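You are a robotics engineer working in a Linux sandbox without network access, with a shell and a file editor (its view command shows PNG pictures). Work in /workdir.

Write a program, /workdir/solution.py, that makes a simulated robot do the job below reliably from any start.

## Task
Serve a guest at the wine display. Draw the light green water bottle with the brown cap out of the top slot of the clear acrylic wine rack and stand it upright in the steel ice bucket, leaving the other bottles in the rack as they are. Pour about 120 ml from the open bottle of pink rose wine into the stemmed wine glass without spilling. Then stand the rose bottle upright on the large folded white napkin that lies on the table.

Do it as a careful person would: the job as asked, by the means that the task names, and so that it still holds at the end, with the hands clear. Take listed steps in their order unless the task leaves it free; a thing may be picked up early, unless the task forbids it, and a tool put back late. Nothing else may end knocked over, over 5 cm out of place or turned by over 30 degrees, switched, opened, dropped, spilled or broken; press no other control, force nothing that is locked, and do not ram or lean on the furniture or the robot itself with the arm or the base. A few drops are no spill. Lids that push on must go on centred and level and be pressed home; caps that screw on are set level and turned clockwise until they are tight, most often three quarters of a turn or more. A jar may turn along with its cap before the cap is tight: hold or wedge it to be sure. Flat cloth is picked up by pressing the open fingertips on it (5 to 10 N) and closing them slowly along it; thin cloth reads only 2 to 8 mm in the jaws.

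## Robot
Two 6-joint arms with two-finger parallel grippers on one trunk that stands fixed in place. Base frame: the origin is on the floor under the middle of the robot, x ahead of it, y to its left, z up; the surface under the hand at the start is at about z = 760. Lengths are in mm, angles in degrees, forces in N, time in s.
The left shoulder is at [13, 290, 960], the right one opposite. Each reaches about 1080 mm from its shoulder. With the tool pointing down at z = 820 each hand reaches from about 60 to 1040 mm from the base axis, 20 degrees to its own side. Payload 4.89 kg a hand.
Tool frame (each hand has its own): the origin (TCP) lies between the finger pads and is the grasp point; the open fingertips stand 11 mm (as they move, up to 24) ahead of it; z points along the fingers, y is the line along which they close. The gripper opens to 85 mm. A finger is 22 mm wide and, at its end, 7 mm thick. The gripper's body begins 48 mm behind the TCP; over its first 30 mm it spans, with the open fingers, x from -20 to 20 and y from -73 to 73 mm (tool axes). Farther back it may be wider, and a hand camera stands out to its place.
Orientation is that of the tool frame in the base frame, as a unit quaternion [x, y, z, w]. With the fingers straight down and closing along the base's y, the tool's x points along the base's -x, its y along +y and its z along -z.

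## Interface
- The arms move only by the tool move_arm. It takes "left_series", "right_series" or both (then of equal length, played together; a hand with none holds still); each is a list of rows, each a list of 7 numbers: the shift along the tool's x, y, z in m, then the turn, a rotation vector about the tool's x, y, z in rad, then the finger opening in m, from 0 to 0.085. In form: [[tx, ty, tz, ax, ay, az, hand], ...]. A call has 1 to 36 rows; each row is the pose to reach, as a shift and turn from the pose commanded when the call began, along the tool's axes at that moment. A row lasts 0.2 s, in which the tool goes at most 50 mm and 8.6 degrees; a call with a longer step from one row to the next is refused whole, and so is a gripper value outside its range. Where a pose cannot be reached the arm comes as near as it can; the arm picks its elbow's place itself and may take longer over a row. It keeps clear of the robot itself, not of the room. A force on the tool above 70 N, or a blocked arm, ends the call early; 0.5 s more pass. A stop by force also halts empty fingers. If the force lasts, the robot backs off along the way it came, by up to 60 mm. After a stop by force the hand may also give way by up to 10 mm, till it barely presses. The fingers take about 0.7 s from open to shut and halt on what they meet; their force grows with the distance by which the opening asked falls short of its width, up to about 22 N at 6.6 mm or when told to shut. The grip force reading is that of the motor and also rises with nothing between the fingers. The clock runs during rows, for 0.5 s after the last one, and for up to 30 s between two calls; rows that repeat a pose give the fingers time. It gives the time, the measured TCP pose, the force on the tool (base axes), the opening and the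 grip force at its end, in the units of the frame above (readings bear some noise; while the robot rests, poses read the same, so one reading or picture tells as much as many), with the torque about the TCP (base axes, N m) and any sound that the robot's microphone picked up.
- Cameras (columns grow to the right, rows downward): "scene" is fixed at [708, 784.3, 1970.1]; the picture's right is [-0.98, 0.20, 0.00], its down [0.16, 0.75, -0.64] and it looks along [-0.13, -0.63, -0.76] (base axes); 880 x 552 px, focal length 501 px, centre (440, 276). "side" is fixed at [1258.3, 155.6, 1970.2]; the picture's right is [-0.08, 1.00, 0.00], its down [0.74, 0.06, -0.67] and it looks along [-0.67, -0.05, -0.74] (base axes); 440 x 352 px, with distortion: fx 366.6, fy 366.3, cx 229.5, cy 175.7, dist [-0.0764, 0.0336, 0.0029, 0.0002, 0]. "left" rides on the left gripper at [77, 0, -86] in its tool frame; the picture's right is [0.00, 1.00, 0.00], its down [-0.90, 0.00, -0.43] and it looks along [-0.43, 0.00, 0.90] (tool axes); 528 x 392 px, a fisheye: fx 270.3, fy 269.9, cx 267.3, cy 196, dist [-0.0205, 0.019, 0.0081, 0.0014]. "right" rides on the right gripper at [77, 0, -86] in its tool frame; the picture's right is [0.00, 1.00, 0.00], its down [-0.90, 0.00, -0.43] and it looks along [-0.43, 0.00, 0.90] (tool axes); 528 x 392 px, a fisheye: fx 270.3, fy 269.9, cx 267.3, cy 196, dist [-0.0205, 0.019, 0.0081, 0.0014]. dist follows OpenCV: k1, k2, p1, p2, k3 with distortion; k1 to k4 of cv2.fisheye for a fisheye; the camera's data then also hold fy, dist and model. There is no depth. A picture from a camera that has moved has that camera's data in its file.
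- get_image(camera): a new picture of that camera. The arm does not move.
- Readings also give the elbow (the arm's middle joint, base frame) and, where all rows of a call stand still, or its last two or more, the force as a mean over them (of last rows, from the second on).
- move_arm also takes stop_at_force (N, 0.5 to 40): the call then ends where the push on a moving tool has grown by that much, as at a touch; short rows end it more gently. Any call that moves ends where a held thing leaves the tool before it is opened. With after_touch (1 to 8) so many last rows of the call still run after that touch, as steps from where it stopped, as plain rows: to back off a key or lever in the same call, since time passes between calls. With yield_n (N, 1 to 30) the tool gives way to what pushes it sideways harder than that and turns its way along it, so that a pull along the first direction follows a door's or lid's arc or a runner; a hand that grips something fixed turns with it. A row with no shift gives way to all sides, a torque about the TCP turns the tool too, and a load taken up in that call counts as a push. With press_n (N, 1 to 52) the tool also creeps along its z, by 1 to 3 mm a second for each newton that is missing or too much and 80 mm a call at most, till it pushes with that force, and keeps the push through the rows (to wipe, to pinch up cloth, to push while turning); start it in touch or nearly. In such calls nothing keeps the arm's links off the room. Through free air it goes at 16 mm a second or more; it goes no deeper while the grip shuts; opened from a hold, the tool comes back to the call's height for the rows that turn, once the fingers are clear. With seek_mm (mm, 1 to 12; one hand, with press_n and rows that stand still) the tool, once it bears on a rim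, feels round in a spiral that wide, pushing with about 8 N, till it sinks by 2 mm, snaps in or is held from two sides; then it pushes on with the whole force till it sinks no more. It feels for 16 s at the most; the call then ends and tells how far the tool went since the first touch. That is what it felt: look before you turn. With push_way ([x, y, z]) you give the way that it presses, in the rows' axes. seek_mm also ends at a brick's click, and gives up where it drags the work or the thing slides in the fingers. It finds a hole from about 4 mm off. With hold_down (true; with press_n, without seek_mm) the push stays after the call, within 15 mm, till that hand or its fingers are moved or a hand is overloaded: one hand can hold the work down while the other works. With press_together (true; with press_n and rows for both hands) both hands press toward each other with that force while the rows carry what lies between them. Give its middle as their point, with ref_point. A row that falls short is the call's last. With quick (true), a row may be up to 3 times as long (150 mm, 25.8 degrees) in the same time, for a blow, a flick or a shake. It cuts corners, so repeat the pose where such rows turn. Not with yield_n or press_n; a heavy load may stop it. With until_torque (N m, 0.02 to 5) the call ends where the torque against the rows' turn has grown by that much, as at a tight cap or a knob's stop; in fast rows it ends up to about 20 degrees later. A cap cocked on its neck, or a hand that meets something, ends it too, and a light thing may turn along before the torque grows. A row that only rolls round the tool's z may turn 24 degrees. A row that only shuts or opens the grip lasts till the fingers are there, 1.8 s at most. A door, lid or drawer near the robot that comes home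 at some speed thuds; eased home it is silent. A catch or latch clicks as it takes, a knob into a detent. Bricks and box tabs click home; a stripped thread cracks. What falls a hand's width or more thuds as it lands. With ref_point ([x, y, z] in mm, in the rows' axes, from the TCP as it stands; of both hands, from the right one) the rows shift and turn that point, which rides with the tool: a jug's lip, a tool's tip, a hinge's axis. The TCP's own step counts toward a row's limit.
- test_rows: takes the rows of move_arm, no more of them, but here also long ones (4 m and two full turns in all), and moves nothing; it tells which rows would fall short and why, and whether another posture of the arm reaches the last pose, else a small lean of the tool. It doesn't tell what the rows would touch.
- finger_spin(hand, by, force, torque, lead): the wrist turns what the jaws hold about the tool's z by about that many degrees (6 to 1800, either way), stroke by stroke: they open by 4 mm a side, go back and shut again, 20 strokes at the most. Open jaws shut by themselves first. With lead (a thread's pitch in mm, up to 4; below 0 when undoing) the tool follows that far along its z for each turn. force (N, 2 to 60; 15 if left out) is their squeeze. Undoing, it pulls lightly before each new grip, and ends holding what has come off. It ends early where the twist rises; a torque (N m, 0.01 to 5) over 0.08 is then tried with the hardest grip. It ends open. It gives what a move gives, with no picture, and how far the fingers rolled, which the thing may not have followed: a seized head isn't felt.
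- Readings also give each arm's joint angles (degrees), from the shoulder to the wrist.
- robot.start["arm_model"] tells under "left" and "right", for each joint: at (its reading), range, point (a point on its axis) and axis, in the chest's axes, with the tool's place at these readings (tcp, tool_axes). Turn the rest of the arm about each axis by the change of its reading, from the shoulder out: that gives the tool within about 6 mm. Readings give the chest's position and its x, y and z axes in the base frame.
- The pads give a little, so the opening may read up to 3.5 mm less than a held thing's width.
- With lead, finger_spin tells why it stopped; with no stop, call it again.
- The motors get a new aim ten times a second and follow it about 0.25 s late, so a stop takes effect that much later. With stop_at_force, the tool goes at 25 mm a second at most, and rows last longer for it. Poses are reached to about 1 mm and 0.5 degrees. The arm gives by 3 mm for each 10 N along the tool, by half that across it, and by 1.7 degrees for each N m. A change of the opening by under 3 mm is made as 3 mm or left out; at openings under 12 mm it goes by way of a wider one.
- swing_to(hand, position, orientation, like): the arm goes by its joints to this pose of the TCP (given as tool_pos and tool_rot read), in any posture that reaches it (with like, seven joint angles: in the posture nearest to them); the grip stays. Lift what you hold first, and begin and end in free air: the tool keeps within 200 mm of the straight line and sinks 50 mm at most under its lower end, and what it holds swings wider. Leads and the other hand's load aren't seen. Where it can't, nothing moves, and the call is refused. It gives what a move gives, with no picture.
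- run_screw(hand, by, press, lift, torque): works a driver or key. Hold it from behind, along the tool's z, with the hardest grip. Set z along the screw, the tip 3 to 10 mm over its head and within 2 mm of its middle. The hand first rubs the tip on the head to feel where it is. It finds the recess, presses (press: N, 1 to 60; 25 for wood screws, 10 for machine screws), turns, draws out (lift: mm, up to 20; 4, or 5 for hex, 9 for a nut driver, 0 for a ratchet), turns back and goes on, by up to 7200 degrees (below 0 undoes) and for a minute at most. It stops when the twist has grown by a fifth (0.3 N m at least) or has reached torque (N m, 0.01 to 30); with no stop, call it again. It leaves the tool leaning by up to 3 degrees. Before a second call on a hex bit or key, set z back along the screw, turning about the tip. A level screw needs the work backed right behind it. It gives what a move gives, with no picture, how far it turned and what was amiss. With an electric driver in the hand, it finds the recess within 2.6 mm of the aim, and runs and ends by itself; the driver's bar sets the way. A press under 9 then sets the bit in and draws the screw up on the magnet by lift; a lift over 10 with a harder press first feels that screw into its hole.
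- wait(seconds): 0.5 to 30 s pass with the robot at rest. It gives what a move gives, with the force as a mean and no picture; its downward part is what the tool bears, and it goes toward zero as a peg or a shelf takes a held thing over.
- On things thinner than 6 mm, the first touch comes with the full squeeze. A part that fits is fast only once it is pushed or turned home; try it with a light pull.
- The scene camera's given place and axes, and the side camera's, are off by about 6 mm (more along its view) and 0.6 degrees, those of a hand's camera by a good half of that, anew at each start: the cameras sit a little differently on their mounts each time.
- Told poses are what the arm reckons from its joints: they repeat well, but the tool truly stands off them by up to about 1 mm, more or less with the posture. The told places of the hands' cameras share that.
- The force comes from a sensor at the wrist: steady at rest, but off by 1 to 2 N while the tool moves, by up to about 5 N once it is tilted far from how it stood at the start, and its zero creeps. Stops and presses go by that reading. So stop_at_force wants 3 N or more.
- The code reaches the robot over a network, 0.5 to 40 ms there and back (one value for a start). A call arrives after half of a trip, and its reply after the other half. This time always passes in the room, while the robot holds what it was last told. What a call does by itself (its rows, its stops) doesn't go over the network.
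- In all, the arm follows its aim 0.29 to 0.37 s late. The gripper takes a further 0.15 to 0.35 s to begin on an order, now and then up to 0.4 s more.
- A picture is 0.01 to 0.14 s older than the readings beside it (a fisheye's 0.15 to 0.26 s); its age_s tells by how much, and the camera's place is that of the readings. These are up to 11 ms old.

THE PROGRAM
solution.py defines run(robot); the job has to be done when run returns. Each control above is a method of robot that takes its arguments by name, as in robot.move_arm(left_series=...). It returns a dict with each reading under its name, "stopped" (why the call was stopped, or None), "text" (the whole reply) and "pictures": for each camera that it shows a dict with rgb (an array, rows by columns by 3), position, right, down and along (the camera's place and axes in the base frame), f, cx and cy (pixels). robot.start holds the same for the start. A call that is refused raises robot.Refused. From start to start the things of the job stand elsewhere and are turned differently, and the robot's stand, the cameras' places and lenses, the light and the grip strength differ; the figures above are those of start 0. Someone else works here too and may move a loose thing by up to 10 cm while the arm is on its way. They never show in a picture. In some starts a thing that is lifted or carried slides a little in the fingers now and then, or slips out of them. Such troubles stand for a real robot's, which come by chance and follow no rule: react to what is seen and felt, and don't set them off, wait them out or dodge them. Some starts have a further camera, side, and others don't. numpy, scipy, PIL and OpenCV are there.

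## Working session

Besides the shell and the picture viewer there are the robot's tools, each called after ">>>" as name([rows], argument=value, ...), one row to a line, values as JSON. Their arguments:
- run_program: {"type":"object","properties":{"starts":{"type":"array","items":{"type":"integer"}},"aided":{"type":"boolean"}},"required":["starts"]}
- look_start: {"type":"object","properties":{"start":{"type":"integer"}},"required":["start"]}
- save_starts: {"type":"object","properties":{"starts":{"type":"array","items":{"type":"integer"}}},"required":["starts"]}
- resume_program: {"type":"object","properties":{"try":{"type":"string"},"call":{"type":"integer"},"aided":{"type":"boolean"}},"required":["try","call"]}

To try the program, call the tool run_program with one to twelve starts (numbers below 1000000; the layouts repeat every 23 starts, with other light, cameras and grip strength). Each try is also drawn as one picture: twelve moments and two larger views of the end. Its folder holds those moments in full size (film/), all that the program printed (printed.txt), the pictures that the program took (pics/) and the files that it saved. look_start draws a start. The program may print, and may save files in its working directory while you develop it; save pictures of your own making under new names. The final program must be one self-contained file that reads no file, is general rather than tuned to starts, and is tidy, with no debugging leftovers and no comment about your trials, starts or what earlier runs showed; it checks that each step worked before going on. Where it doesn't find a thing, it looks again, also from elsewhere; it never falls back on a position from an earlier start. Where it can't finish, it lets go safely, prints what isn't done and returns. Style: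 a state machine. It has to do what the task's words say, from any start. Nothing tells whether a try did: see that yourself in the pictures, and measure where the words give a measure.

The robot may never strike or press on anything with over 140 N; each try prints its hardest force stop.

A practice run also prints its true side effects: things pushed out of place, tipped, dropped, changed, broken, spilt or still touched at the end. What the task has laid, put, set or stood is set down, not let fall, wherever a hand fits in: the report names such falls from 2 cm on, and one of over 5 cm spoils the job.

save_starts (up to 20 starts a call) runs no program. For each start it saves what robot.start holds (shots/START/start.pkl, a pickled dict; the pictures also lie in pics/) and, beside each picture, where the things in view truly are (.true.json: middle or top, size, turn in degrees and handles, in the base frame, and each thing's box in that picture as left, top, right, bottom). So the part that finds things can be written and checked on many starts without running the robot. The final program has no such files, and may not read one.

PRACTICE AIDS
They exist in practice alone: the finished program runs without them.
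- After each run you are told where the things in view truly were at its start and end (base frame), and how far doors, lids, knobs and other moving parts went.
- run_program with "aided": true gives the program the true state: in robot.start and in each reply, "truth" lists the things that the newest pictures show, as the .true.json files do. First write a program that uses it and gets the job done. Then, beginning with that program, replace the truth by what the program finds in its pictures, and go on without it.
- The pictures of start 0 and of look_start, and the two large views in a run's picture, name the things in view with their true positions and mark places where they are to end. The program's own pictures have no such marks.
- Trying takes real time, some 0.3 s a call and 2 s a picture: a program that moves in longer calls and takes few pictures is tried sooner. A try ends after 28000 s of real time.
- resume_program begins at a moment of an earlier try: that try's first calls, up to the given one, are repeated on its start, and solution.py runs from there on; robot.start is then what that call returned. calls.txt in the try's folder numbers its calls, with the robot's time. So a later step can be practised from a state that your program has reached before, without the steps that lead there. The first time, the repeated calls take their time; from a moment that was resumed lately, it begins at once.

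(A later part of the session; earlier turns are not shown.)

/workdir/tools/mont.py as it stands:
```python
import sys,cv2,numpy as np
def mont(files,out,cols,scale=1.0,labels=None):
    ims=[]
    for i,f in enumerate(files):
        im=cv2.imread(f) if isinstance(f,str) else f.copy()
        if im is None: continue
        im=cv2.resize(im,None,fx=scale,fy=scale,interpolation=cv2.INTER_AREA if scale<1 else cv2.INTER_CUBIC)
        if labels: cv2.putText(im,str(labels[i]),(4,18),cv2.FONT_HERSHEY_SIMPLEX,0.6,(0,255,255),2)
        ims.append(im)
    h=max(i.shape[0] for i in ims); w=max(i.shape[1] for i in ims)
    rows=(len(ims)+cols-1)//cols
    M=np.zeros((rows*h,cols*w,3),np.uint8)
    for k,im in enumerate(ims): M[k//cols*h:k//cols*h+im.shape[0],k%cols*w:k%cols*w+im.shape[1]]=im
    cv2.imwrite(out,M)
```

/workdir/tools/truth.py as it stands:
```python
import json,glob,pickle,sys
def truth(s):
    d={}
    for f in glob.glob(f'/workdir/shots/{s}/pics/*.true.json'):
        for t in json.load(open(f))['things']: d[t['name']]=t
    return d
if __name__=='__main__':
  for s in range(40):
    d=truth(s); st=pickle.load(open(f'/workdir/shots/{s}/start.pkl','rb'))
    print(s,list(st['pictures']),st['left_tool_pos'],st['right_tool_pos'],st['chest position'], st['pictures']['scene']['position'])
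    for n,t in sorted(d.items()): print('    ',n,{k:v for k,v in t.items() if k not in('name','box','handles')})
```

View /workdir/v/m2.png

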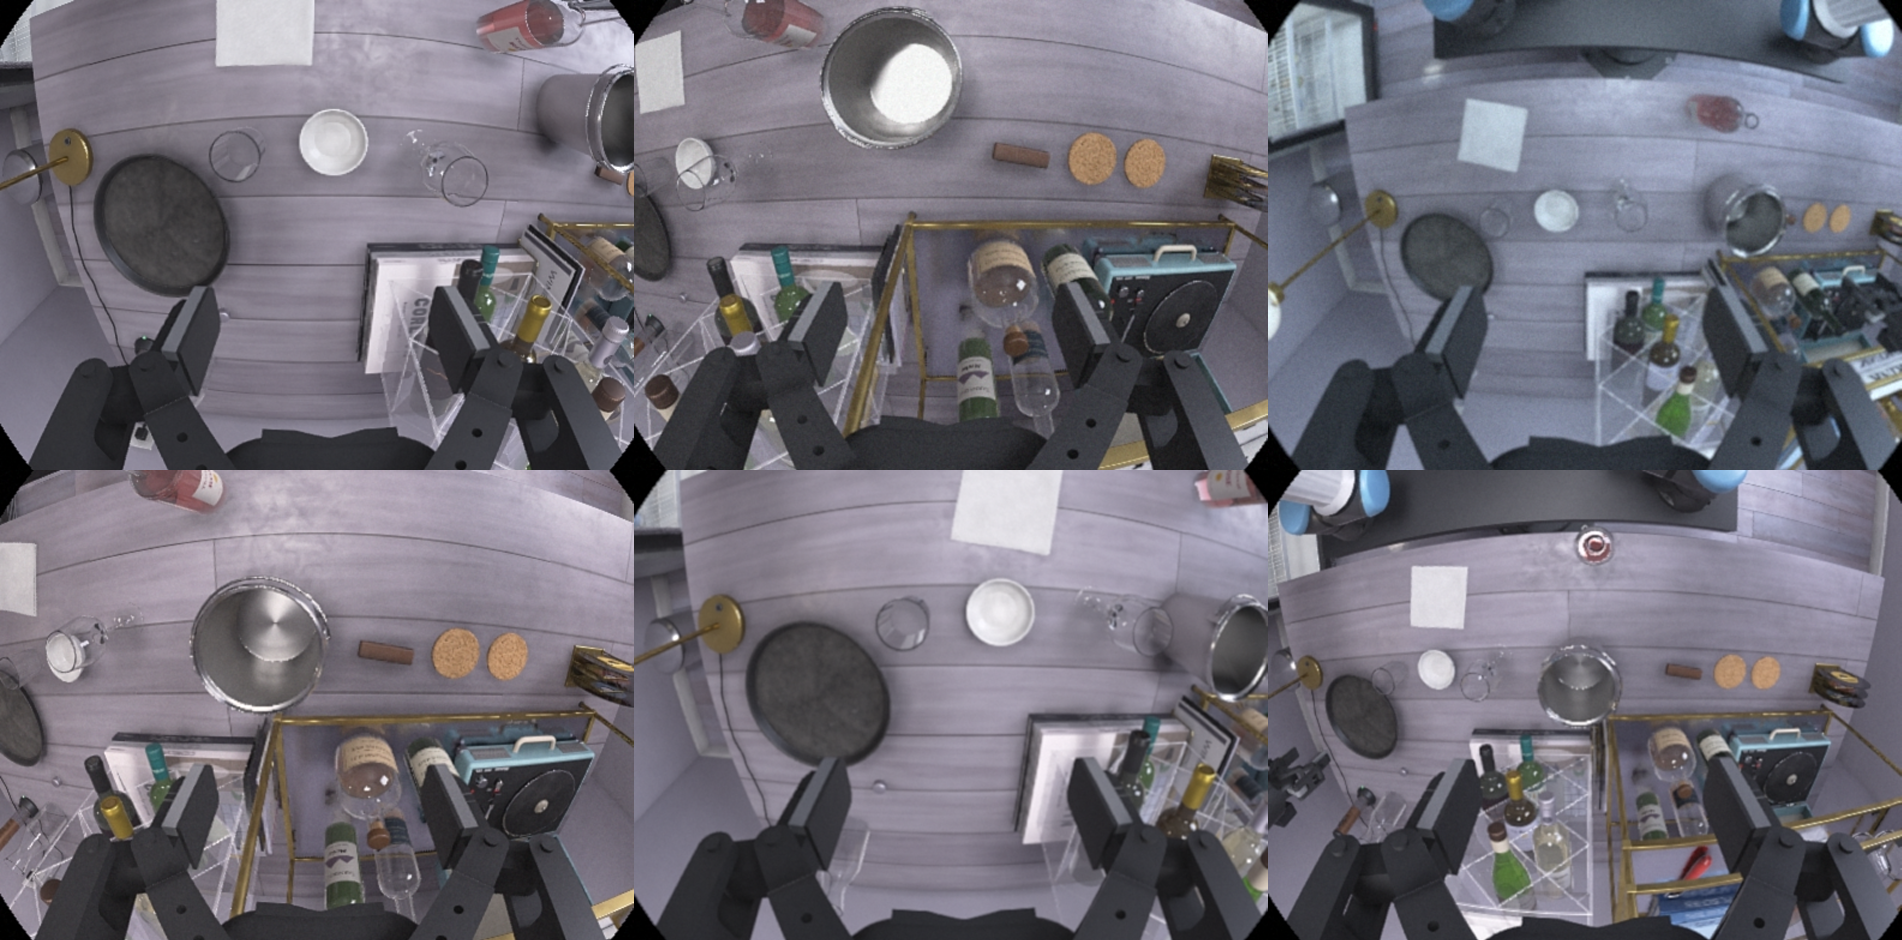

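View /workdir/v/a.png

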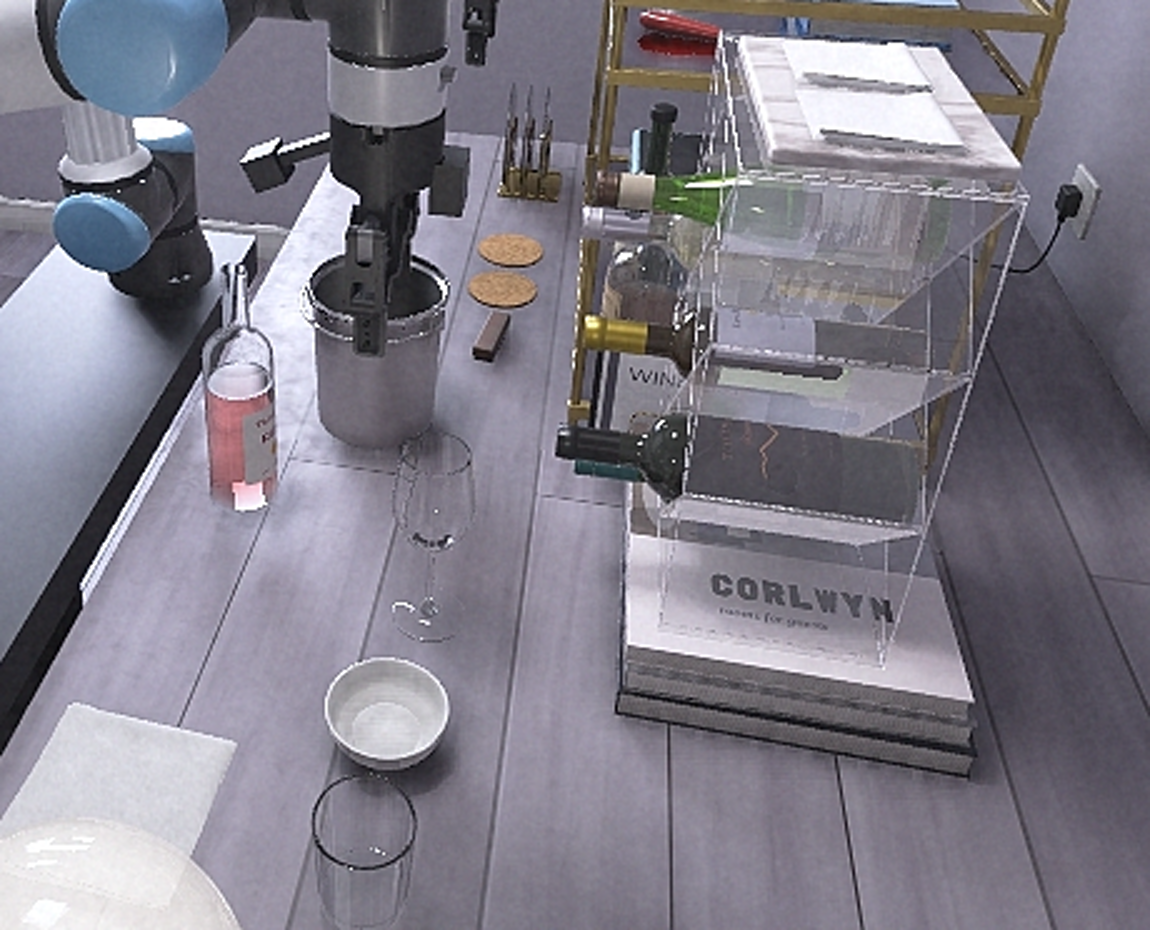

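```bash
cd /workdir; python3 - <<'E'
import pickle,numpy as np
from scipy.spatial.transform import Rotation as Rot
np.set_printoptions(precision=2,suppress=True,linewidth=150)
for s in (0,15):
  st=pickle.load(open(f'shots/{s}/start.pkl','rb'))
  for h in ('left','right'):
    m=st['arm_model'][h]
    P=np.array(m['point']);A=np.array(m['axis']);at=np.radians(m['at'])
    tcp=np.array(m['tcp']);T=np.array(m['tool_axes']).T
    # undo to zero pose
    for j in (6,5,4,3,1,0):
        R=Rot.from_rotvec(-at[j]*A[j]/np.linalg.norm(A[j])).as_matrix()
        for k in range(j+1,7):
            P[k]=P[j]+R@(P[k]-P[j]);A[k]=R@A[k]
        tcp=P[j]+R@(tcp-P[j]);T=R@T
    print(s,h,m['at']);print(np.c_[P,A][[0,1,3,4,5,6]]);print(tcp,T.T.ravel())
E
```

```text
0 left [20.1, 6.69, 0.0, 24.97, 31.72, 90.02, 20.08]
[[ 60.   420.     0.     0.     0.    -1.  ]
 [ 60.03 282.     0.     0.     1.     0.  ]
 [ 60.01 412.99 424.99   0.     1.     0.  ]
 [ 59.89 412.97 816.96  -0.    -1.    -0.  ]
 [ 59.95 285.95 816.96   1.    -0.     0.  ]
 [159.9  185.94 816.91   0.     1.    -0.  ]]
[159.93  43.94 817.  ] [-1.  0. -0.  0. -0. -1. -0. -1.  0.]
0 right [23.26, 12.03, 0.0, 17.8, 29.84, 90.0, 23.24]
[[  60.   -420.      0.      0.      0.      1.  ]
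 [  60.   -281.98    0.     -0.      1.      0.  ]
 [  59.97 -413.    425.03   -0.      1.     -0.  ]
 [  59.97 -412.99  816.95    0.     -1.     -0.  ]
 [  60.03 -285.99  816.95   -1.     -0.     -0.  ]
 [ 160.04 -186.07  816.95   -0.      1.     -0.  ]]
[160.   -43.97 816.94] [-1. -0.  0.  0.  0.  1. -0.  1. -0.]
15 left [0.5, -3.78, 0.0, 80.94, 77.14, 90.0, 0.47]
[[ 60.   420.     0.     0.     0.    -1.  ]
 [ 60.   281.99   0.    -0.     1.     0.  ]
 [ 59.98 412.96 425.03  -0.     1.    -0.  ]
 [ 60.   412.98 817.04   0.    -1.     0.  ]
 [ 60.01 285.98 817.04   1.     0.     0.  ]
 [160.04 186.01 816.97  -0.     1.    -0.  ]]
[159.99  43.91 816.97] [-1. -0. -0.  0. -0. -1.  0. -1.  0.]
15 right [0.49, -3.78, 0.0, 80.85, 77.04, 90.03, 0.49]
[[  60.   -420.      0.      0.      0.      1.  ]
 [  59.98 -281.99    0.      0.      1.      0.  ]
 [  59.98 -412.96  425.02    0.      1.     -0.  ]
 [  60.   -413.01  817.07   -0.     -1.      0.  ]
 [  59.99 -286.    817.07   -1.      0.     -0.  ]
 [ 160.05 -185.96  817.08    0.      1.      0.  ]]
[160.03 -43.96 817.05] [-1.  0.  0.  0. -0.  1.  0.  1.  0.]
```

```bash
cd /workdir; mkdir -p dev; cat > dev/lib.py <<'E'
import math, pickle, os
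import numpy as np
import cv2
from scipy.spatial.transform import Rotation as Rot
np.set_printoptions(precision=2,suppress=True,linewidth=160)
def unit(v):
    v=np.asarray(v,float); return v/np.linalg.norm(v)
def frame(z,x):
    z=unit(z); x=np.asarray(x,float); x=unit(x-z*(x@z)); return np.c_[x,np.cross(z,x),z]
def rot(axis,deg): return Rot.from_rotvec(unit(axis)*math.radians(deg)).as_matrix()
BASE=np.array([60,-420,960.])
LO=np.array([-170,-95,2,-66,-170,-175.]); HI=np.array([170,112,164,273,170,175.])
M=np.diag([1,-1,1.])
def fk(hand,q):
    q1,q2,q4,q5,q6,q7=np.radians(q)
    u=np.array([math.cos(q1),math.sin(q1),0]);v=np.array([-math.sin(q1),math.cos(q1),0]);k=np.array([0,0,1.])
    e=BASE+425*(math.sin(q2)*u+math.cos(q2)*k)
    w=e+392*(math.sin(q2+q4)*u+math.cos(q2+q4)*k)+134*v
    f=q2+q4-q5; d=math.cos(f)*u-math.sin(f)*k; n=math.sin(f)*u+math.cos(f)*k
    z=math.cos(q6)*v-math.sin(q6)*n
    p=w+100*d+242*z
    x0=-d;y0=np.cross(z,x0); x=math.cos(q7)*x0+math.sin(q7)*y0
    R=np.c_[x,np.cross(z,x),z]
    return (p,R) if hand=='right' else (M@p,M@R@M)
def ik(hand,p,R):
    if hand=='left': p,R=M@p,M@R@M
    z=R[:,2];w3=p-242*z-BASE; r=math.hypot(w3[0],w3[1]); out=[]
    if r<135: return out
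    q1=math.atan2(w3[1],w3[0])-math.asin(134/r)
    u=np.array([math.cos(q1),math.sin(q1),0]);v=np.array([-math.sin(q1),math.cos(q1),0]);k=np.array([0,0,1.])
    for sg in (1,-1):
        q6=sg*math.acos(np.clip(z@v,-1,1))
        f=math.atan2(-sg*(z@u),-sg*z[2]); d=math.cos(f)*u-math.sin(f)*k
        w=w3-100*d; a,b=w@u,w[2]; c=(a*a+b*b-425**2-392**2)/(2*425*392)
        if abs(c)>1: continue
        q4=math.acos(c); q2=math.atan2(a,b)-math.atan2(392*math.sin(q4),425+392*c)
        q7=math.atan2(R[:,0]@np.cross(z,-d),R[:,0]@-d)
        q=np.degrees([q1,q2,q4,q2+q4-f,q6,q7]); q[3]=(q[3]+76.5)%360-76.5
        if (q>=LO).all() and (q<=HI).all(): out.append(q)
    return out
class Bot:
    def __init__(s,robot):
        s.r=robot; s.last=robot.start; s.cmd={h:s.pose(h) for h in('left','right')}; s.grip={h:85. for h in s.cmd}; s.log=[]; s.truth={}
        s.take(robot.start)
    def take(s,r):
        if 'left_tool_pos' in r: s.last=r
        for t in r.get('truth') or []: s.truth[t['name']]=t
        if r.get('stopped'): print('STOPPED',r['stopped'])
        return r
    def pose(s,h): return np.array(s.last[h+'_tool_pos']),Rot.from_quat(s.last[h+'_tool_rot']).as_matrix()
    def q(s,h): return np.delete(s.last[h+'_joint angles'],2)
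    def show(s,h,tag=''):
        L=s.last; p,R=s.pose(h)
        print(tag,h,'t',L['clock'],'p',p,'dp',p-s.cmd[h][0],'dr',np.degrees(Rot.from_matrix(R@s.cmd[h][1].T).as_rotvec()),'F',L[h+'_force'],'T',L[h+'_wrist_torque'],'w',L[h+'_gripper_width'],L[h+'_grip_force'],'q',s.q(h).round())
    def path(s,h,poses,**kw):
        for i in range(0,len(poses),36):
            p0,R0=s.cmd[h]; ch=poses[i:i+36]
            rows=[[*map(float,R0.T@(p-p0)/1000),*map(float,Rot.from_matrix(R0.T@R).as_rotvec()),s.grip[h]/1000] for p,R in ch]
            r=s.take(s.r.move_arm(**{h+'_series':rows},**kw))
            s.cmd[h]=ch[-1]
            if r['stopped']: s.cmd[h]=s.pose(h); return r
        return r
    def line(s,h,p=None,R=None,mm=30,deg=6,about=(0,0,0),**kw):
        p0,R0=s.cmd[h]; p=p0 if p is None else np.array(p,float); R=R0 if R is None else R
        a=np.array(about,float); rv=Rot.from_matrix(R@R0.T).as_rotvec()
        n=max(1,math.ceil((np.linalg.norm(p+R@a-p0-R0@a)+np.linalg.norm(rv)*np.linalg.norm(a))/mm),math.ceil(np.degrees(np.linalg.norm(rv))/deg))
        ps=[]
        for t in np.arange(1,n+1)/n:
            Rt=Rot.from_rotvec(rv*t).as_matrix()@R0; ps.append(((p0+R0@a)*(1-t)+(p+R@a)*t-Rt@a,Rt))
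        return s.path(h,ps,**kw)
    def hand(s,h,w,n=2):
        s.grip[h]=w; return s.path(h,[s.cmd[h]]*n)
    def swing(s,h,p,R,sg=None):
        sol=ik(h,np.array(p,float),R)
        if sg: sol=[q for q in sol if q[4]*sg>0]
        q=min(sol,key=lambda q:np.abs(q-s.q(h)).sum())
        r=s.take(s.r.swing_to(hand=h,position=[float(x) for x in p],orientation=Rot.from_matrix(R).as_quat().tolist(),like=np.insert(q,2,0).tolist()))
        s.cmd[h]=(np.array(p,float),R); return r
    def wait(s,t): return s.take(s.r.wait(seconds=t))
    def pic(s,c):
        r=s.take(s.r.get_image(camera=c)); return r['pictures'][c]
E
cat > dev/e1.py <<'E'
def run(robot):
    b=Bot(robot); print(os.getcwd(), os.listdir('.'), os.path.exists('/workdir/dev/lib.py'))
    c=np.array(b.truth['mineral water bottle']['centre']); tip=c[0]-143
    h='left'
    R=frame([1,0,0],[0,1,0])
    r=b.swing(h,[tip-120,c[1],1330],R,1); print(r['text']); b.show(h)
    r=b.line(h,[tip-120,c[1],1202]); print(r['text'], list(r.keys()), list(r['pictures'].keys())); b.show(h)
    b.pic(h)
    b.line(h,[tip-40,c[1],1202]); b.pic(h)
    b.line(h,[tip+35,c[1],1202],stop_at_force=5); b.pic(h); b.show(h,'at')
    b.wait(1); b.show(h,'zero')
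    b.hand(h,0); b.show(h,'shut'); b.pic(h)
    for k in range(1,9):
        b.line(h,[tip+35-30*k,c[1],1202],mm=10); b.wait(0.5); b.show(h,f'pull{k}')
        if k%2==0: b.pic(h)
    b.pic('scene')
    print(b.truth['mineral water bottle'])
E
cat dev/lib.py dev/e1.py > solution.py; python3 - <<'E'
exec(open('/workdir/dev/lib.py').read())
st=pickle.load(open('/workdir/shots/0/start.pkl','rb'))
for h in('left','right'):
    q=np.delete(st[h+'_joint angles'],2);p,R=fk(h,q);print(p,st[h+'_tool_pos'],ik(h,p,R))
print(ik('left',np.array([583,0,1330.]),frame([1,0,0],[0,1,0])))
print(ik('left',np.array([500,0,1202.]),frame([1,0,0],[0,1,0])))
E
```

```text
[ 347.86  171.97 1473.62] [348.0, 171.9, 1474.0] [array([20.1,  6.7, 25. , 31.7, 90. , 20.1])]
[ 358.92 -145.36 1473.88] [359.4, -145.4, 1473.9] [array([23.3, 12. , 17.8, 29.8, 90. , 23.2])]
[array([ 40.84,  16.43,  94.13, 200.56, 130.84, -90.  ]), array([  40.84,   13.52,   68.15,   -8.33, -130.84,   90.  ])]
[array([ 47.99,  20.39, 110.46, 220.85, 137.99, -90.  ]), array([  47.99,    8.19,   93.39,   11.58, -137.99,   90.  ])]
```

>>> run_program(starts=[15], aided=true)

```text
start 15: the program ran to its end; ended at 34 s after 31 calls; force stops 0; side effects: water is still touched; water/cap is still touched; picture: runs/003_start15/film.png
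truly, at the start (base frame, mm): mineral water bottle middle [796.0, -3.0, 1203.0], turned 90.0 degrees; wine bucket top [417.0, 209.0, 764.0], turned -26.0 degrees; rose wine bottle middle [301.0, 27.0, 908.0], turned 86.0 degrees; wine glass middle [534.0, -106.0, 862.0], turned 102.0 degrees; folded napkin middle [306.0, -374.0, 763.0], turned -3.0 degrees; bottle opener middle [750.0, 325.0, 1247.0], turned -15.0 degrees; screw cap middle [653.0, 74.0, 1127.0], turned 90.0 degrees; screw cap middle [662.0, -3.0, 1202.0], turned 90.0 degrees; bottle stopper middle [735.0, 365.0, 1009.0], turned -102.0 degrees; wooden block sign middle [730.0, 530.0, 1265.0], turned -86.0 degrees; bottle stopper middle [730.0, 485.0, 1073.0], turned -80.0 degrees; ice bucket handle middle [390.0, 157.0, 927.0], turned to 93.0 degrees (shut 93.0, open -93.0); foil capsule middle [669.0, -79.0, 979.0], turned 90.0 degrees; foil capsule middle [684.0, -3.0, 1051.0], turned 90.0 degrees; white wine bottle middle [798.0, 74.0, 1128.0], turned 90.0 degrees; ice bucket middle [417.0, 209.0, 855.0], turned -26.0 degrees
truly, at the end (base frame, mm): mineral water bottle middle [556.0, -1.0, 1194.0], turned 93.0 degrees; rose wine bottle middle [301.0, 27.0, 908.0], turned 86.0 degrees; wine glass middle [534.0, -106.0, 862.0], turned 102.0 degrees; folded napkin middle [306.0, -374.0, 763.0], turned -3.0 degrees; screw cap middle [422.0, -2.0, 1202.0], turned 92.0 degrees; screw cap middle [653.0, 74.0, 1127.0], turned 90.0 degrees; foil capsule middle [684.0, -3.0, 1051.0], turned 90.0 degrees; foil capsule middle [669.0, -79.0, 979.0], turned 90.0 degrees; ice bucket handle middle [390.0, 157.0, 927.0], turned to 93.0 degrees (shut 93.0, open -93.0); screw cap middle [671.0, -3.0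, 900.0], turned 90.0 degrees; cocktail napkin middle [850.0, -81.0, 1321.0], its own corners [[798.0, -31.0, 1319.0], [796.0, -33.0, 1320.0], [798.0, -34.0, 1320.0], [799.0, -32.0, 1321.0]], 26% lying open; white wine bottle middle [798.0, 74.0, 1128.0], turned 90.0 degrees; ice bucket middle [417.0, 209.0, 855.0], turned -26.0 degrees; acrylic wine rack middle [846.0, -3.0, 1072.0], turned -90.0 degrees; marble board middle [851.0, -23.0, 1312.0], turned -88.0 degrees; cocktail napkin middle [850.0, 37.0, 1321.0], its own corners [[798.0, 87.0, 1319.0], [797.0, 85.0, 1320.0], [798.0, 84.0, 1320.0], [799.0, 86.0, 1321.0]], 26% lying open
truly, parts that move: ice bucket handle turns from 93 (shut) to -93 (open) degrees: 93 at the start, 93 to 93 on the way, 93 at the end
e', 'right_wrist_torque', 'right_gripper_width', 'right_grip_force', 'right_joint angles', 'right_elbow', "left joints allow a turn about the tool's z of", 'chest position', 'chest axes', 'truth', 'pictures'] []
 left t 7.0 p [ 533.1   -3.1 1202.1] dp [ 0.1 -0.1  0.1] dr [ 0.    0.   -0.23] F [-1.3, 1.1, 2.3] T [-0.04, 0.46, 0.0] w 85.3 0.1 q [  45.   11.   91.   11. -135.   90.]
at left t 11.9 p [ 688.1   -3.1 1201.7] dp [ 0.1 -0.1 -0.3] dr [ 0.    0.11 -0.11] F [-1.7, 1.8, 2.2] T [-0.04, 0.41, -0.09] w 85.3 0.0 q [  34.   23.   74.    7. -124.   90.]
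zero left t 13.4 p [ 687.9   -3.2 1201.8] dp [-0.1 -0.2 -0.2] dr [ 0.    0.11 -0.11] F [-1.7, 1.6, 2.1] T [-0.04, 0.41, -0.06] w 85.3 0.0 q [  34.   23.   74.    7. -124.   90.]
shut left t 15.4 p [ 687.9   -3.3 1201.4] dp [-0.1 -0.3 -0.6] dr [-0.   -0.11 -0.11] F [-1.8, 1.6, 2.2] T [-0.04, 0.26, -0.09] w 32.3 40.5 q [  34.   23.   74.    8. -124.   90.]
pull1 left t 17.7 p [ 659.5   -3.  1201.5] dp [ 1.5  0.  -0.5] dr [ 0.   -0.23 -0.23] F [2.8, -1.1, 2.4] T [-0.05, 0.25, -0.04] w 32.1 40.5 q [  36.   20.   78.    9. -126.   90.]
pull2 left t 19.9 p [ 629.1   -3.2 1201.5] dp [ 1.1 -0.2 -0.5] dr [-0.   -0.34 -0.34] F [2.7, 0.2, 2.0] T [-0.04, 0.15, -0.1] w 32.1 41.0 q [  38.   18.   82.   10. -127.   90.]
pull3 left t 22.2 p [ 598.9   -3.1 1201.6] dp [ 0.9 -0.1 -0.4] dr [-0.   -0.34 -0.34] F [2.4, 0.6, 2.4] T [-0.04, 0.15, -0.15] w 32.1 40.8 q [  40.   15.   85.   11. -130.   90.]
pull4 left t 24.5 p [ 569.    -3.2 1201.4] dp [ 1.  -0.2 -0.6] dr [-0.06 -0.4  -0.29] F [1.9, 1.2, 2.6] T [-0.03, 0.18, -0.11] w 32.1 40.6 q [  42.   13.   88.   12. -132.   90.]
pull5 left t 26.8 p [ 538.9   -2.9 1202. ] dp [0.9 0.1 0. ] dr [ 0.06 -0.29 -0.29] F [1.0, 1.0, 2.1] T [-0.04, 0.16, -0.1] w 32.1 40.8 q [  45.   11.   90.   12. -134.   90.]
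pull6 left t 29.0 p [ 506.2   -2.7 1201.3] dp [-1.8  0.3 -0.7] dr [-0.    0.46 -0.23] F [-4.8, 1.0, 2.1] T [-0.06, 0.59, -0.09] w 31.6 40.9 q [  48.    9.   92.   11. -137.   90.]
pull7 left t 31.3 p [ 478.1   -2.  1200.1] dp [ 0.1  1.  -1.9] dr [-0.    2.86 -0.11] F [-0.8, 1.6, -2.7] T [-0.04, 2.01, -0.09] w 31.6 40.7 q [  50.    8.   92.    6. -140.   93.]
pull8 left t 33.5 p [ 447.8   -1.7 1200.1] dp [-0.2  1.3 -1.9] dr [-0.    2.86 -0.11] F [-1.1, 1.0, -2.8] T [-0.07, 1.99, 0.02] w 31.6 40.3 q [  53.    6.   94.    6. -143.   94.]
{'name': 'mineral water bottle', 'centre': [556.0, -1.0, 1194.0], 'size': [78.0, 78.0, 280.0], 'yaw': 93.0, 'tilt': 86, 'foot_top_z': [1131.0, 1257.0]}
```

```bash
cd /workdir; ls runs/003_start15 runs/003_start15/*/; head -c 2500 runs/003_start15/printed.txt
```

```text
runs/003_start15:
calls.txt
film
film.png
pics
printed.txt
solution.py

runs/003_start15/film/:
00_0s.png
01_5s.png
02_5s.png
03_12s.png
04_18s.png
05_18s.png
06_23s.png
07_23s.png
08_29s.png
09_34s.png
10_34s.png
11_34s.png

runs/003_start15/pics/:
000_left.json
000_left.png
000_right.json
000_right.png
000_scene.json
000_scene.png
000_side.json
000_side.png
004_left.json
004_left.png
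006_left.json
006_left.png
009_left.json
009_left.png
012_left.json
012_left.png
018_left.json
018_left.png
024_left.json
024_left.png
030_left.json
030_left.png
035_left.json
035_left.png
036_scene.json
036_scene.png
/workdir/runs/003_start15 ['.link', 'solution.py', 'printed.txt', 'pics'] True
clock: 5.3
left_tool_pos: [532.6, -3.1, 1330.4]
left_tool_rot: [0.501, 0.5, 0.499, 0.5]
left_force: [-0.9, 1.0, 2.3]
left_wrist_torque: [-0.04, 0.43, 0.04]
left_gripper_width: 85.3
left_grip_force: 0.1
left_joint angles: [45.2, 10.0, 0.0, 72.4, -7.8, -135.0, 90.1]
left_elbow: [106.8, 363.0, 1379.2]
right_tool_pos: [512.8, -282.4, 1229.7]
right_tool_rot: [0.0, 1.0, 0.0, 0.0]
right_force: [0.4, -0.7, 0.6]
right_wrist_torque: [0.08, 0.05, -0.01]
right_gripper_width: 85.3
right_grip_force: 0.2
right_joint angles: [0.5, -3.8, 0.0, 80.8, 77.0, 90.0, 0.5]
right_elbow: [32.0, -412.9, 1383.9]
chest position: [-0.1, 0.0, 959.9]
chest axes: [[1.0, 0.0, 0.0], [0.0, 1.0, 0.0], [0.0, 0.0, 1.0]]
 left t 5.3 p [ 532.6   -3.1 1330.4] dp [-0.4 -0.1  0.4] dr [ 0.    0.11 -0.11] F [-0.9, 1.0, 2.3] T [-0.04, 0.43, 0.04] w 85.3 0.1 q [  45.   10.   72.   -8. -135.   90.]
clock: 7.0
left_tool_pos: [533.1, -3.1, 1202.1]
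left_tool_rot: [0.501, 0.499, 0.499, 0.501]
left_force: [-1.3, 1.1, 2.3]
left_wrist_torque: [-0.04, 0.46, 0.0]
left_gripper_width: 85.3
left_grip_force: 0.1
left_joint angles: [45.2, 10.6, 0.0, 90.6, 11.1, -135.0, 90.0]
left_elbow: [109.9, 359.9, 1378.0]
right_tool_pos: [512.8, -282.4, 1229.7]
right_tool_rot: [0.0, 1.0, 0.0, 0.0]
right_force: [0.5, -0.5, 0.5]
right_wrist_torque: [0.05, 0.08, -0.01]
right_gripper_width: 85.3
right_grip_force: 0.1
right_joint angles: [0.5, -3.8, 0.0, 80.8, 77.0, 90.0, 0.5]
right_elbow: [32.0, -412.9, 1383.9]
left joints allow a turn about the tool's z of: [260.0, -80.0]
chest position: [-0.1, 0.0, 959.9]
chest axes: [[1.0, 0.0, 0.0], [0.0, 1.0, 0.0], [0.0, 0.0, 1.0]] ['stopped', 'text', 'clock', 'left_tool_pos', 'left_tool_rot', 'left_force', 'left_wrist_torque', 'left_gripper_width', 'left_grip_force', 'left_joint angles', 'left_elbow', 'right_tool_pos', 'right_tool_rot', 'right_force', 'right_wrist_torque', 'right_gripper_width', 'right_grip_force', 'right_joint angles', 'right_elbow', "left joints allow a turn about the tool's z of", 'chest position', 'chest axes', 'truth', 'pictures'] []
 left t 7.0 p [ 533.1   -3.1 1202.1] dp [ 0.1 -0.1  0.1] dr [ 0.    0.   -0.23] F [-1.3, 1.1, 2.3] T [-0.04, 0.46, 0.0] w 85.3 0.1 q [  45.   11.   91.   11. -135.   90.]
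at left t 11.9 p [ 688.1   -3.1 1201.7] dp [ 0.1 -0.1 -0.3] dr [ 0.    0.11 -0.11] F [-1.7, 1.8, 2.2] T [-0.04, 0.41, -0.09] w 85.3 0.0 q [  34.   23.   74.    7. -124.   90.]
zero left t 13.4 p [ 68
```

View /workdir/runs/003_start15/film.png

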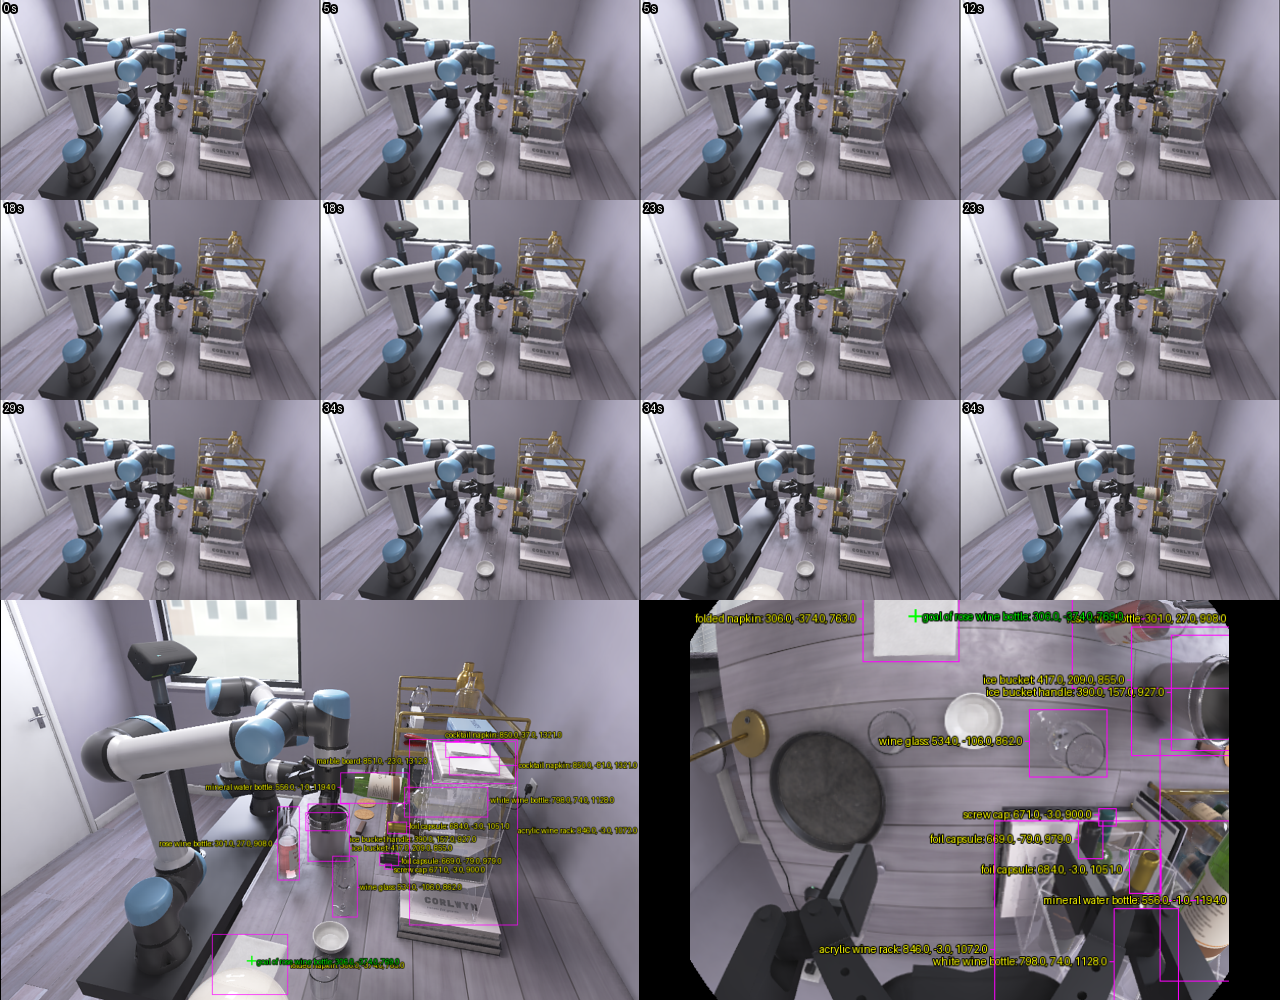

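```bash
cd /workdir; python3 - <<'E'
import sys; sys.path.insert(0,'tools')
from mont import mont
mont([f'runs/003_start15/pics/{n}_left.png' for n in ('004','006','012','035')],'v/a.png',2,1.2)
E
cat runs/003_start15/calls.txt | head -8
```

```text
1 5.3 s swing_to
2 7.0 s move_arm
3 7.0 s get_image
4 8.2 s move_arm
5 8.2 s get_image
6 11.9 s move_arm
7 11.9 s get_image
8 13.4 s wait
```

View /workdir/v/a.png

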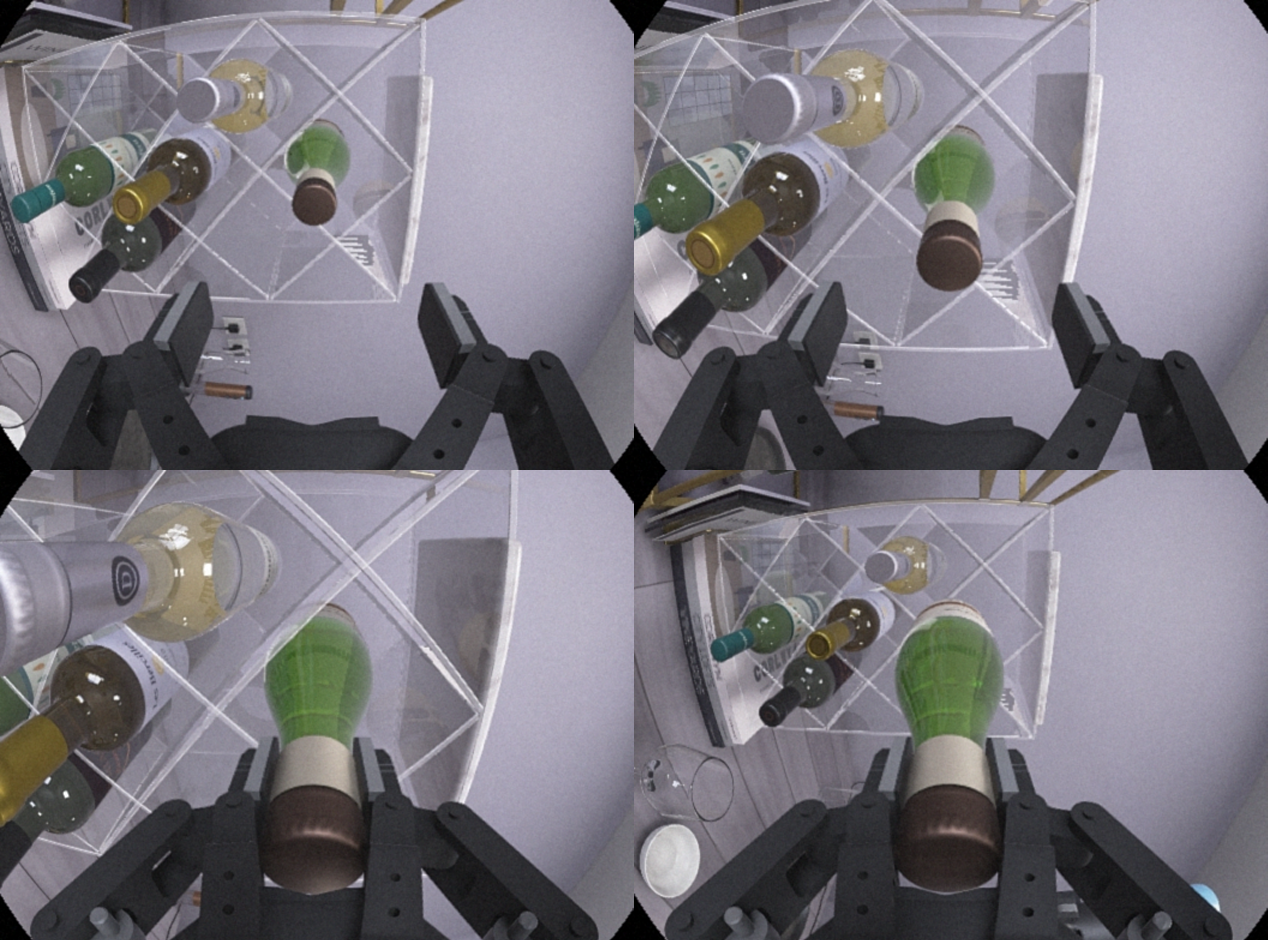

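```bash
cd /workdir; cat > dev/e2.py <<'E'
def run(robot):
    b=Bot(robot)
    ro=np.array(b.truth['rose wine bottle']['centre']); g=np.array(b.truth['wine glass']['centre'])
    h='right'; up=np.array([0,0,1.])
    def yaw(a): return np.array([math.cos(math.radians(a)),math.sin(math.radians(a)),0])
    z=yaw(75); R=frame(z,up); G=np.array([ro[0],ro[1],870.])
    b.swing(h,G-150*z+[0,0,330],R,-1); b.show(h)
    b.line(h,G-150*z+[0,0,150]); b.pic(h)
    b.line(h,G-150*z); b.pic(h); b.show(h)
    b.line(h,G-70*z); b.pic(h)
    b.line(h,G,stop_at_force=5); b.pic(h); b.wait(1); b.show(h,'zero')
    b.hand(h,0); b.show(h,'shut'); b.pic(h)
    b.line(h,G+[0,0,30],mm=10); b.wait(1); b.show(h,'lift'); b.pic(h)
    b.line(h,G+[0,0,150]); b.wait(1); b.show(h,'lift')
    zl=unit([0.35,-1,-0.35]); Rl=frame(zl,up); cam=np.array([g[0],g[1],930])-260*unit([0.3,-1,-0.6])
    b.swing('left',cam-Rl@[77,0,-86]+[0,0,150],Rl); b.line('left',cam-Rl@[77,0,-86]); b.show('left'); b.pic('left')
    z=yaw(70); R0=frame(z,up); d=np.cross(z,up)
    lip=np.array([187,0,0])+R0.T@d*14
    def pose(t,dz,back=10):
        Rt=rot(z,t)@R0
        return np.array([g[0],g[1],965+dz])-back*d-Rt@lip,Rt
    b.line(h,*pose(0,250,100)); b.wait(2); b.show(h,'up0'); print(b.last['text'])
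    b.line(h,*pose(50,80,30),about=lip,mm=20,deg=4); b.show(h,'50')
    b.line(h,*pose(60,25),about=lip,mm=10,deg=2); b.wait(1); b.show(h,'60'); b.pic('left')
    for t in range(62,84,2):
        b.line(h,*pose(t,22),about=lip,deg=1); b.pic('left'); b.wait(3); b.show(h,f'{t}'); b.pic('left')
    b.line(h,*pose(60,25),about=lip,mm=20,deg=4); b.wait(1); b.show(h,'60'); b.pic('left')
    b.line(h,*pose(50,80,30),about=lip,mm=20,deg=4)
    b.line(h,*pose(0,250,100),about=lip,mm=20,deg=4); b.wait(2); b.show(h,'up1'); b.pic(h); b.pic('left'); b.pic('scene')
    print(b.truth['wine glass'],b.truth['rose wine bottle'])
E
cat dev/lib.py dev/e2.py > solution.py
```

```text
(no output)
```

>>> run_program(starts=[15], aided=true)

```text
start 15: the program crashed; ended at 0 s after 0 calls; force stops 0; side effects: none; picture: runs/004_start15/film.png
truly, at the start (base frame, mm): mineral water bottle middle [796.0, -3.0, 1203.0], turned 90.0 degrees; wine bucket top [417.0, 209.0, 764.0], turned -26.0 degrees; rose wine bottle middle [301.0, 27.0, 908.0], turned 86.0 degrees; wine glass middle [534.0, -106.0, 862.0], turned 102.0 degrees; folded napkin middle [306.0, -374.0, 763.0], turned -3.0 degrees; bottle opener middle [750.0, 325.0, 1247.0], turned -15.0 degrees; screw cap middle [653.0, 74.0, 1127.0], turned 90.0 degrees; screw cap middle [662.0, -3.0, 1202.0], turned 90.0 degrees; bottle stopper middle [735.0, 365.0, 1009.0], turned -102.0 degrees; wooden block sign middle [730.0, 530.0, 1265.0], turned -86.0 degrees; bottle stopper middle [730.0, 485.0, 1073.0], turned -80.0 degrees; ice bucket handle middle [390.0, 157.0, 927.0], turned to 93.0 degrees (shut 93.0, open -93.0); foil capsule middle [669.0, -79.0, 979.0], turned 90.0 degrees; foil capsule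 middle [684.0, -3.0, 1051.0], turned 90.0 degrees; white wine bottle middle [798.0, 74.0, 1128.0], turned 90.0 degrees; ice bucket middle [417.0, 209.0, 855.0], turned -26.0 degrees
truly, at the end (base frame, mm): mineral water bottle middle [796.0, -3.0, 1203.0], turned 90.0 degrees; wine bucket top [417.0, 209.0, 764.0], turned -26.0 degrees; rose wine bottle middle [301.0, 27.0, 908.0], turned 86.0 degrees; wine glass middle [534.0, -106.0, 862.0], turned 102.0 degrees; folded napkin middle [306.0, -374.0, 763.0], turned -3.0 degrees; bottle opener middle [750.0, 325.0, 1247.0], turned -15.0 degrees; screw cap middle [653.0, 74.0, 1127.0], turned 90.0 degrees; screw cap middle [662.0, -3.0, 1202.0], turned 90.0 degrees; bottle stopper middle [735.0, 365.0, 1009.0], turned -102.0 degrees; wooden block sign middle [730.0, 530.0, 1265.0], turned -86.0 degrees; bottle stopper middle [730.0, 485.0, 1073.0], turned -80.0 degrees; ice bucket handle middle [390.0, 157.0, 927.0], turned to 93.0 degrees (shut 93.0, open -93.0); foil capsule middle [669.0, -79.0, 979.0], turned 90.0 degrees; foil capsule middle [684.0, -3.0, 1051.0], turned 90.0 degrees; white wine bottle middle [798.0, 74.0, 1128.0], turned 90.0 degrees; ice bucket middle [417.0, 209.0, 855.0], turned -26.0 degrees
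truly, parts that move: ice bucket handle turns from 93 (shut) to -93 (open) degrees: 93 at the start, 93 to 93 on the way, 93 at the end
Traceback (most recent call last):
  File "solution.py", line 88, in run
    b.swing(h,G-150*z+[0,0,330],R,-1); b.show(h)
    ~~~~~~~^^^^^^^^^^^^^^^^^^^^^^^^^^
  File "solution.py", line 76, in swing
    q=min(sol,key=lambda q:np.abs(q-s.q(h)).sum())
ValueError: min() iterable argument is empty
```

```bash
cd /workdir; cat > tools/dry.py <<'E'
import sys,pickle,numpy as np,runpy
sys.path.insert(0,'/workdir/tools')
from truth import truth
exec(open('/workdir/dev/lib.py').read())
class Mock:
    class Refused(Exception): pass
    def __init__(s,n):
        s.start=pickle.load(open(f'/workdir/shots/{n}/start.pkl','rb')); s.start['truth']=list(truth(n).values()); s.L=dict(s.start)
        s.Q={h:np.delete(s.L[h+'_joint angles'],2) for h in('left','right')}
    def out(s):
        for h,q in s.Q.items():
            p,R=fk(h,q); s.L[h+'_tool_pos']=p.tolist(); s.L[h+'_tool_rot']=Rot.from_matrix(R).as_quat().tolist(); s.L[h+'_joint angles']=np.insert(q,2,0).tolist()
        return dict(s.L)
    def move_arm(s,**k):
        for h in s.Q:
            if h+'_series' in k:
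                p0,R0=fk(h,s.Q[h])
                for r in k[h+'_series']:
                    p=p0+R0@r[:3]*1000; R=R0@Rot.from_rotvec(r[3:6]).as_matrix(); sol=ik(h,p,R)
                    assert sol,('no ik',p,R)
                    q=min(sol,key=lambda q:abs(q-s.Q[h]).sum())
                    if abs(q-s.Q[h]).max()>25: print('JUMP',s.Q[h],q)
                    s.Q[h]=q
        return s.out()
    def swing_to(s,hand,position,orientation,like): s.Q[hand]=np.delete(like,2); return s.out()
    def wait(s,seconds): return s.out()
    def get_image(s,camera): return s.out()
runpy.run_path('/workdir/solution.py')['run'](Mock(int(sys.argv[1])))
E
sed -i 's/G-150\*z/G-90*z/g; s/z=yaw(75)/z=yaw(80)/; s/b.line(h,G-70\*z); b.pic(h)/b.line(h,G-55*z); b.pic(h)/' dev/e2.py; cat dev/lib.py dev/e2.py > solution.py; python3 tools/dry.py 15 2>&1 | sed 's/dp .* w / /' | cut -c1-150 | grep -v '^[a-z_]*[a-z ]*: '
```

```text
 right t 0.0 p [ 285.37  -61.63 1200.  ]  85.3 0.1 q [ -4. -31. 124.   4.  -6.   0.]
 right t 0.0 p [285.37 -61.63 870.  ]  85.3 0.1 q [ -4.  19. 156.  85.  -6.   0.]
zero right t 0.0 p [301.  27. 870.]  85.3 0.1 q [ 19.  23. 144.  77. -29.   0.]
shut right t 0.0 p [301.  27. 870.]  85.3 0.1 q [ 19.  23. 144.  77. -29.   0.]
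lift right t 0.0 p [301.  27. 900.]  85.3 0.1 q [ 19.  16. 143.  70. -29.   0.]
lift right t 0.0 p [ 301.   27. 1020.]  85.3 0.1 q [ 19.  -5. 137.  42. -29.   0.]
 left t 0.0 p [488.22  55.64 959.46]  85.3 0.0 q [  2.  17. 113.  -1. -28. -39.]
up0 right t 0.0 p [ 426.88  -67.01 1028.  ]  85.3 0.1 q [ -2.  -2. 133.  41. -18.   0.]
50 right t 0.0 p [362.74 -43.67 935.52]  85.3 0.1 q [  4.   6. 146.  62. -24.  50.]
60 right t 0.0 p [365.85 -44.8  908.62]  85.3 0.1 q [  3.  13. 147.  69. -23.  60.]
62 right t 0.0 p [363.27 -43.86 911.57]  85.3 0.1 q [  4.  12. 147.  68. -24.  62.]
64 right t 0.0 p [360.9  -43.   917.61]  85.3 0.1 q [  4.  10. 147.  67. -24.  64.]
66 right t 0.0 p [358.72 -42.2  923.73]  85.3 0.1 q [  4.   9. 147.  65. -24.  66.]
68 right t 0.0 p [356.75 -41.49 929.93]  85.3 0.1 q [  4.   7. 147.  64. -24.  68.]
70 right t 0.0 p [354.98 -40.84 936.2 ]  85.3 0.1 q [  5.   6. 147.  62. -25.  70.]
72 right t 0.0 p [353.42 -40.27 942.53]  85.3 0.1 q [  5.   4. 147.  61. -25.  72.]
74 right t 0.0 p [352.06 -39.78 948.91]  85.3 0.1 q [  5.   3. 146.  59. -25.  74.]
76 right t 0.0 p [350.92 -39.36 955.34]  85.3 0.1 q [  5.   1. 146.  57. -25.  76.]
78 right t 0.0 p [349.99 -39.02 961.81]  85.3 0.1 q [  5.  -0. 146.  56. -25.  78.]
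80 right t 0.0 p [349.27 -38.76 968.32]  85.3 0.1 q [  5.  -2. 145.  54. -25.  80.]
82 right t 0.0 p [348.76 -38.58 974.84]  85.3 0.1 q [  5.  -3. 145.  52. -25.  82.]
60 right t 0.0 p [365.85 -44.8  908.62]  85.3 0.1 q [  3.  13. 147.  69. -23.  60.]
up1 right t 0.0 p [ 426.88  -67.01 1028.  ]  85.3 0.1 q [ -2.  -2. 133.  41. -18.  -0.]
{'name': 'wine glass', 'centre': [534.0, -106.0, 862.0], 'size': [81.0, 79.0, 205.0], 'yaw': 102.0, 'tilt': 0, 'foot_top_z': [760.0, 965.0], 'handles'
```

```bash
cd /workdir; sed -i 's/zl=unit(\[0.35,-1,-0.35\])/zl=unit([0.35,-1,-0.5])/; s/260\*unit(\[0.3,-1,-0.6\])/290*unit([0.3,-1,-0.95])/; s/z=yaw(80)/z=yaw(70)/; s/G-90\*z/G-75*z/g' dev/e2.py; cat dev/lib.py dev/e2.py > solution.py; python3 tools/dry.py 15 2>&1 | sed 's/dp .* w / /' | cut -c1-150 | grep -v '^[a-z_]*[a-z ]*: ' | head -8
```

```text
 right t 0.0 p [ 275.35  -43.48 1200.  ]  85.3 0.1 q [  6. -35. 126.   1. -26.   0.]
 right t 0.0 p [275.35 -43.48 870.  ]  85.3 0.1 q [  6.  19. 160.  89. -26.   0.]
zero right t 0.0 p [301.  27. 870.]  85.3 0.1 q [ 25.  22. 147.  79. -45.  -0.]
shut right t 0.0 p [301.  27. 870.]  85.3 0.1 q [ 25.  22. 147.  79. -45.  -0.]
lift right t 0.0 p [301.  27. 900.]  85.3 0.1 q [ 25.  15. 146.  71. -45.  -0.]
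lift right t 0.0 p [ 301.   27. 1020.]  85.3 0.1 q [ 25.  -8. 140.  42. -45.  -0.]
 left t 0.0 p [ 487.2    57.06 1018.84]  85.3 0.0 q [  4.  13. 105. -22. -34. -45.]
up0 right t 0.0 p [ 426.88  -67.01 1028.  ]  85.3 0.1 q [ -2.  -2. 133.  41. -18.   0.]
```

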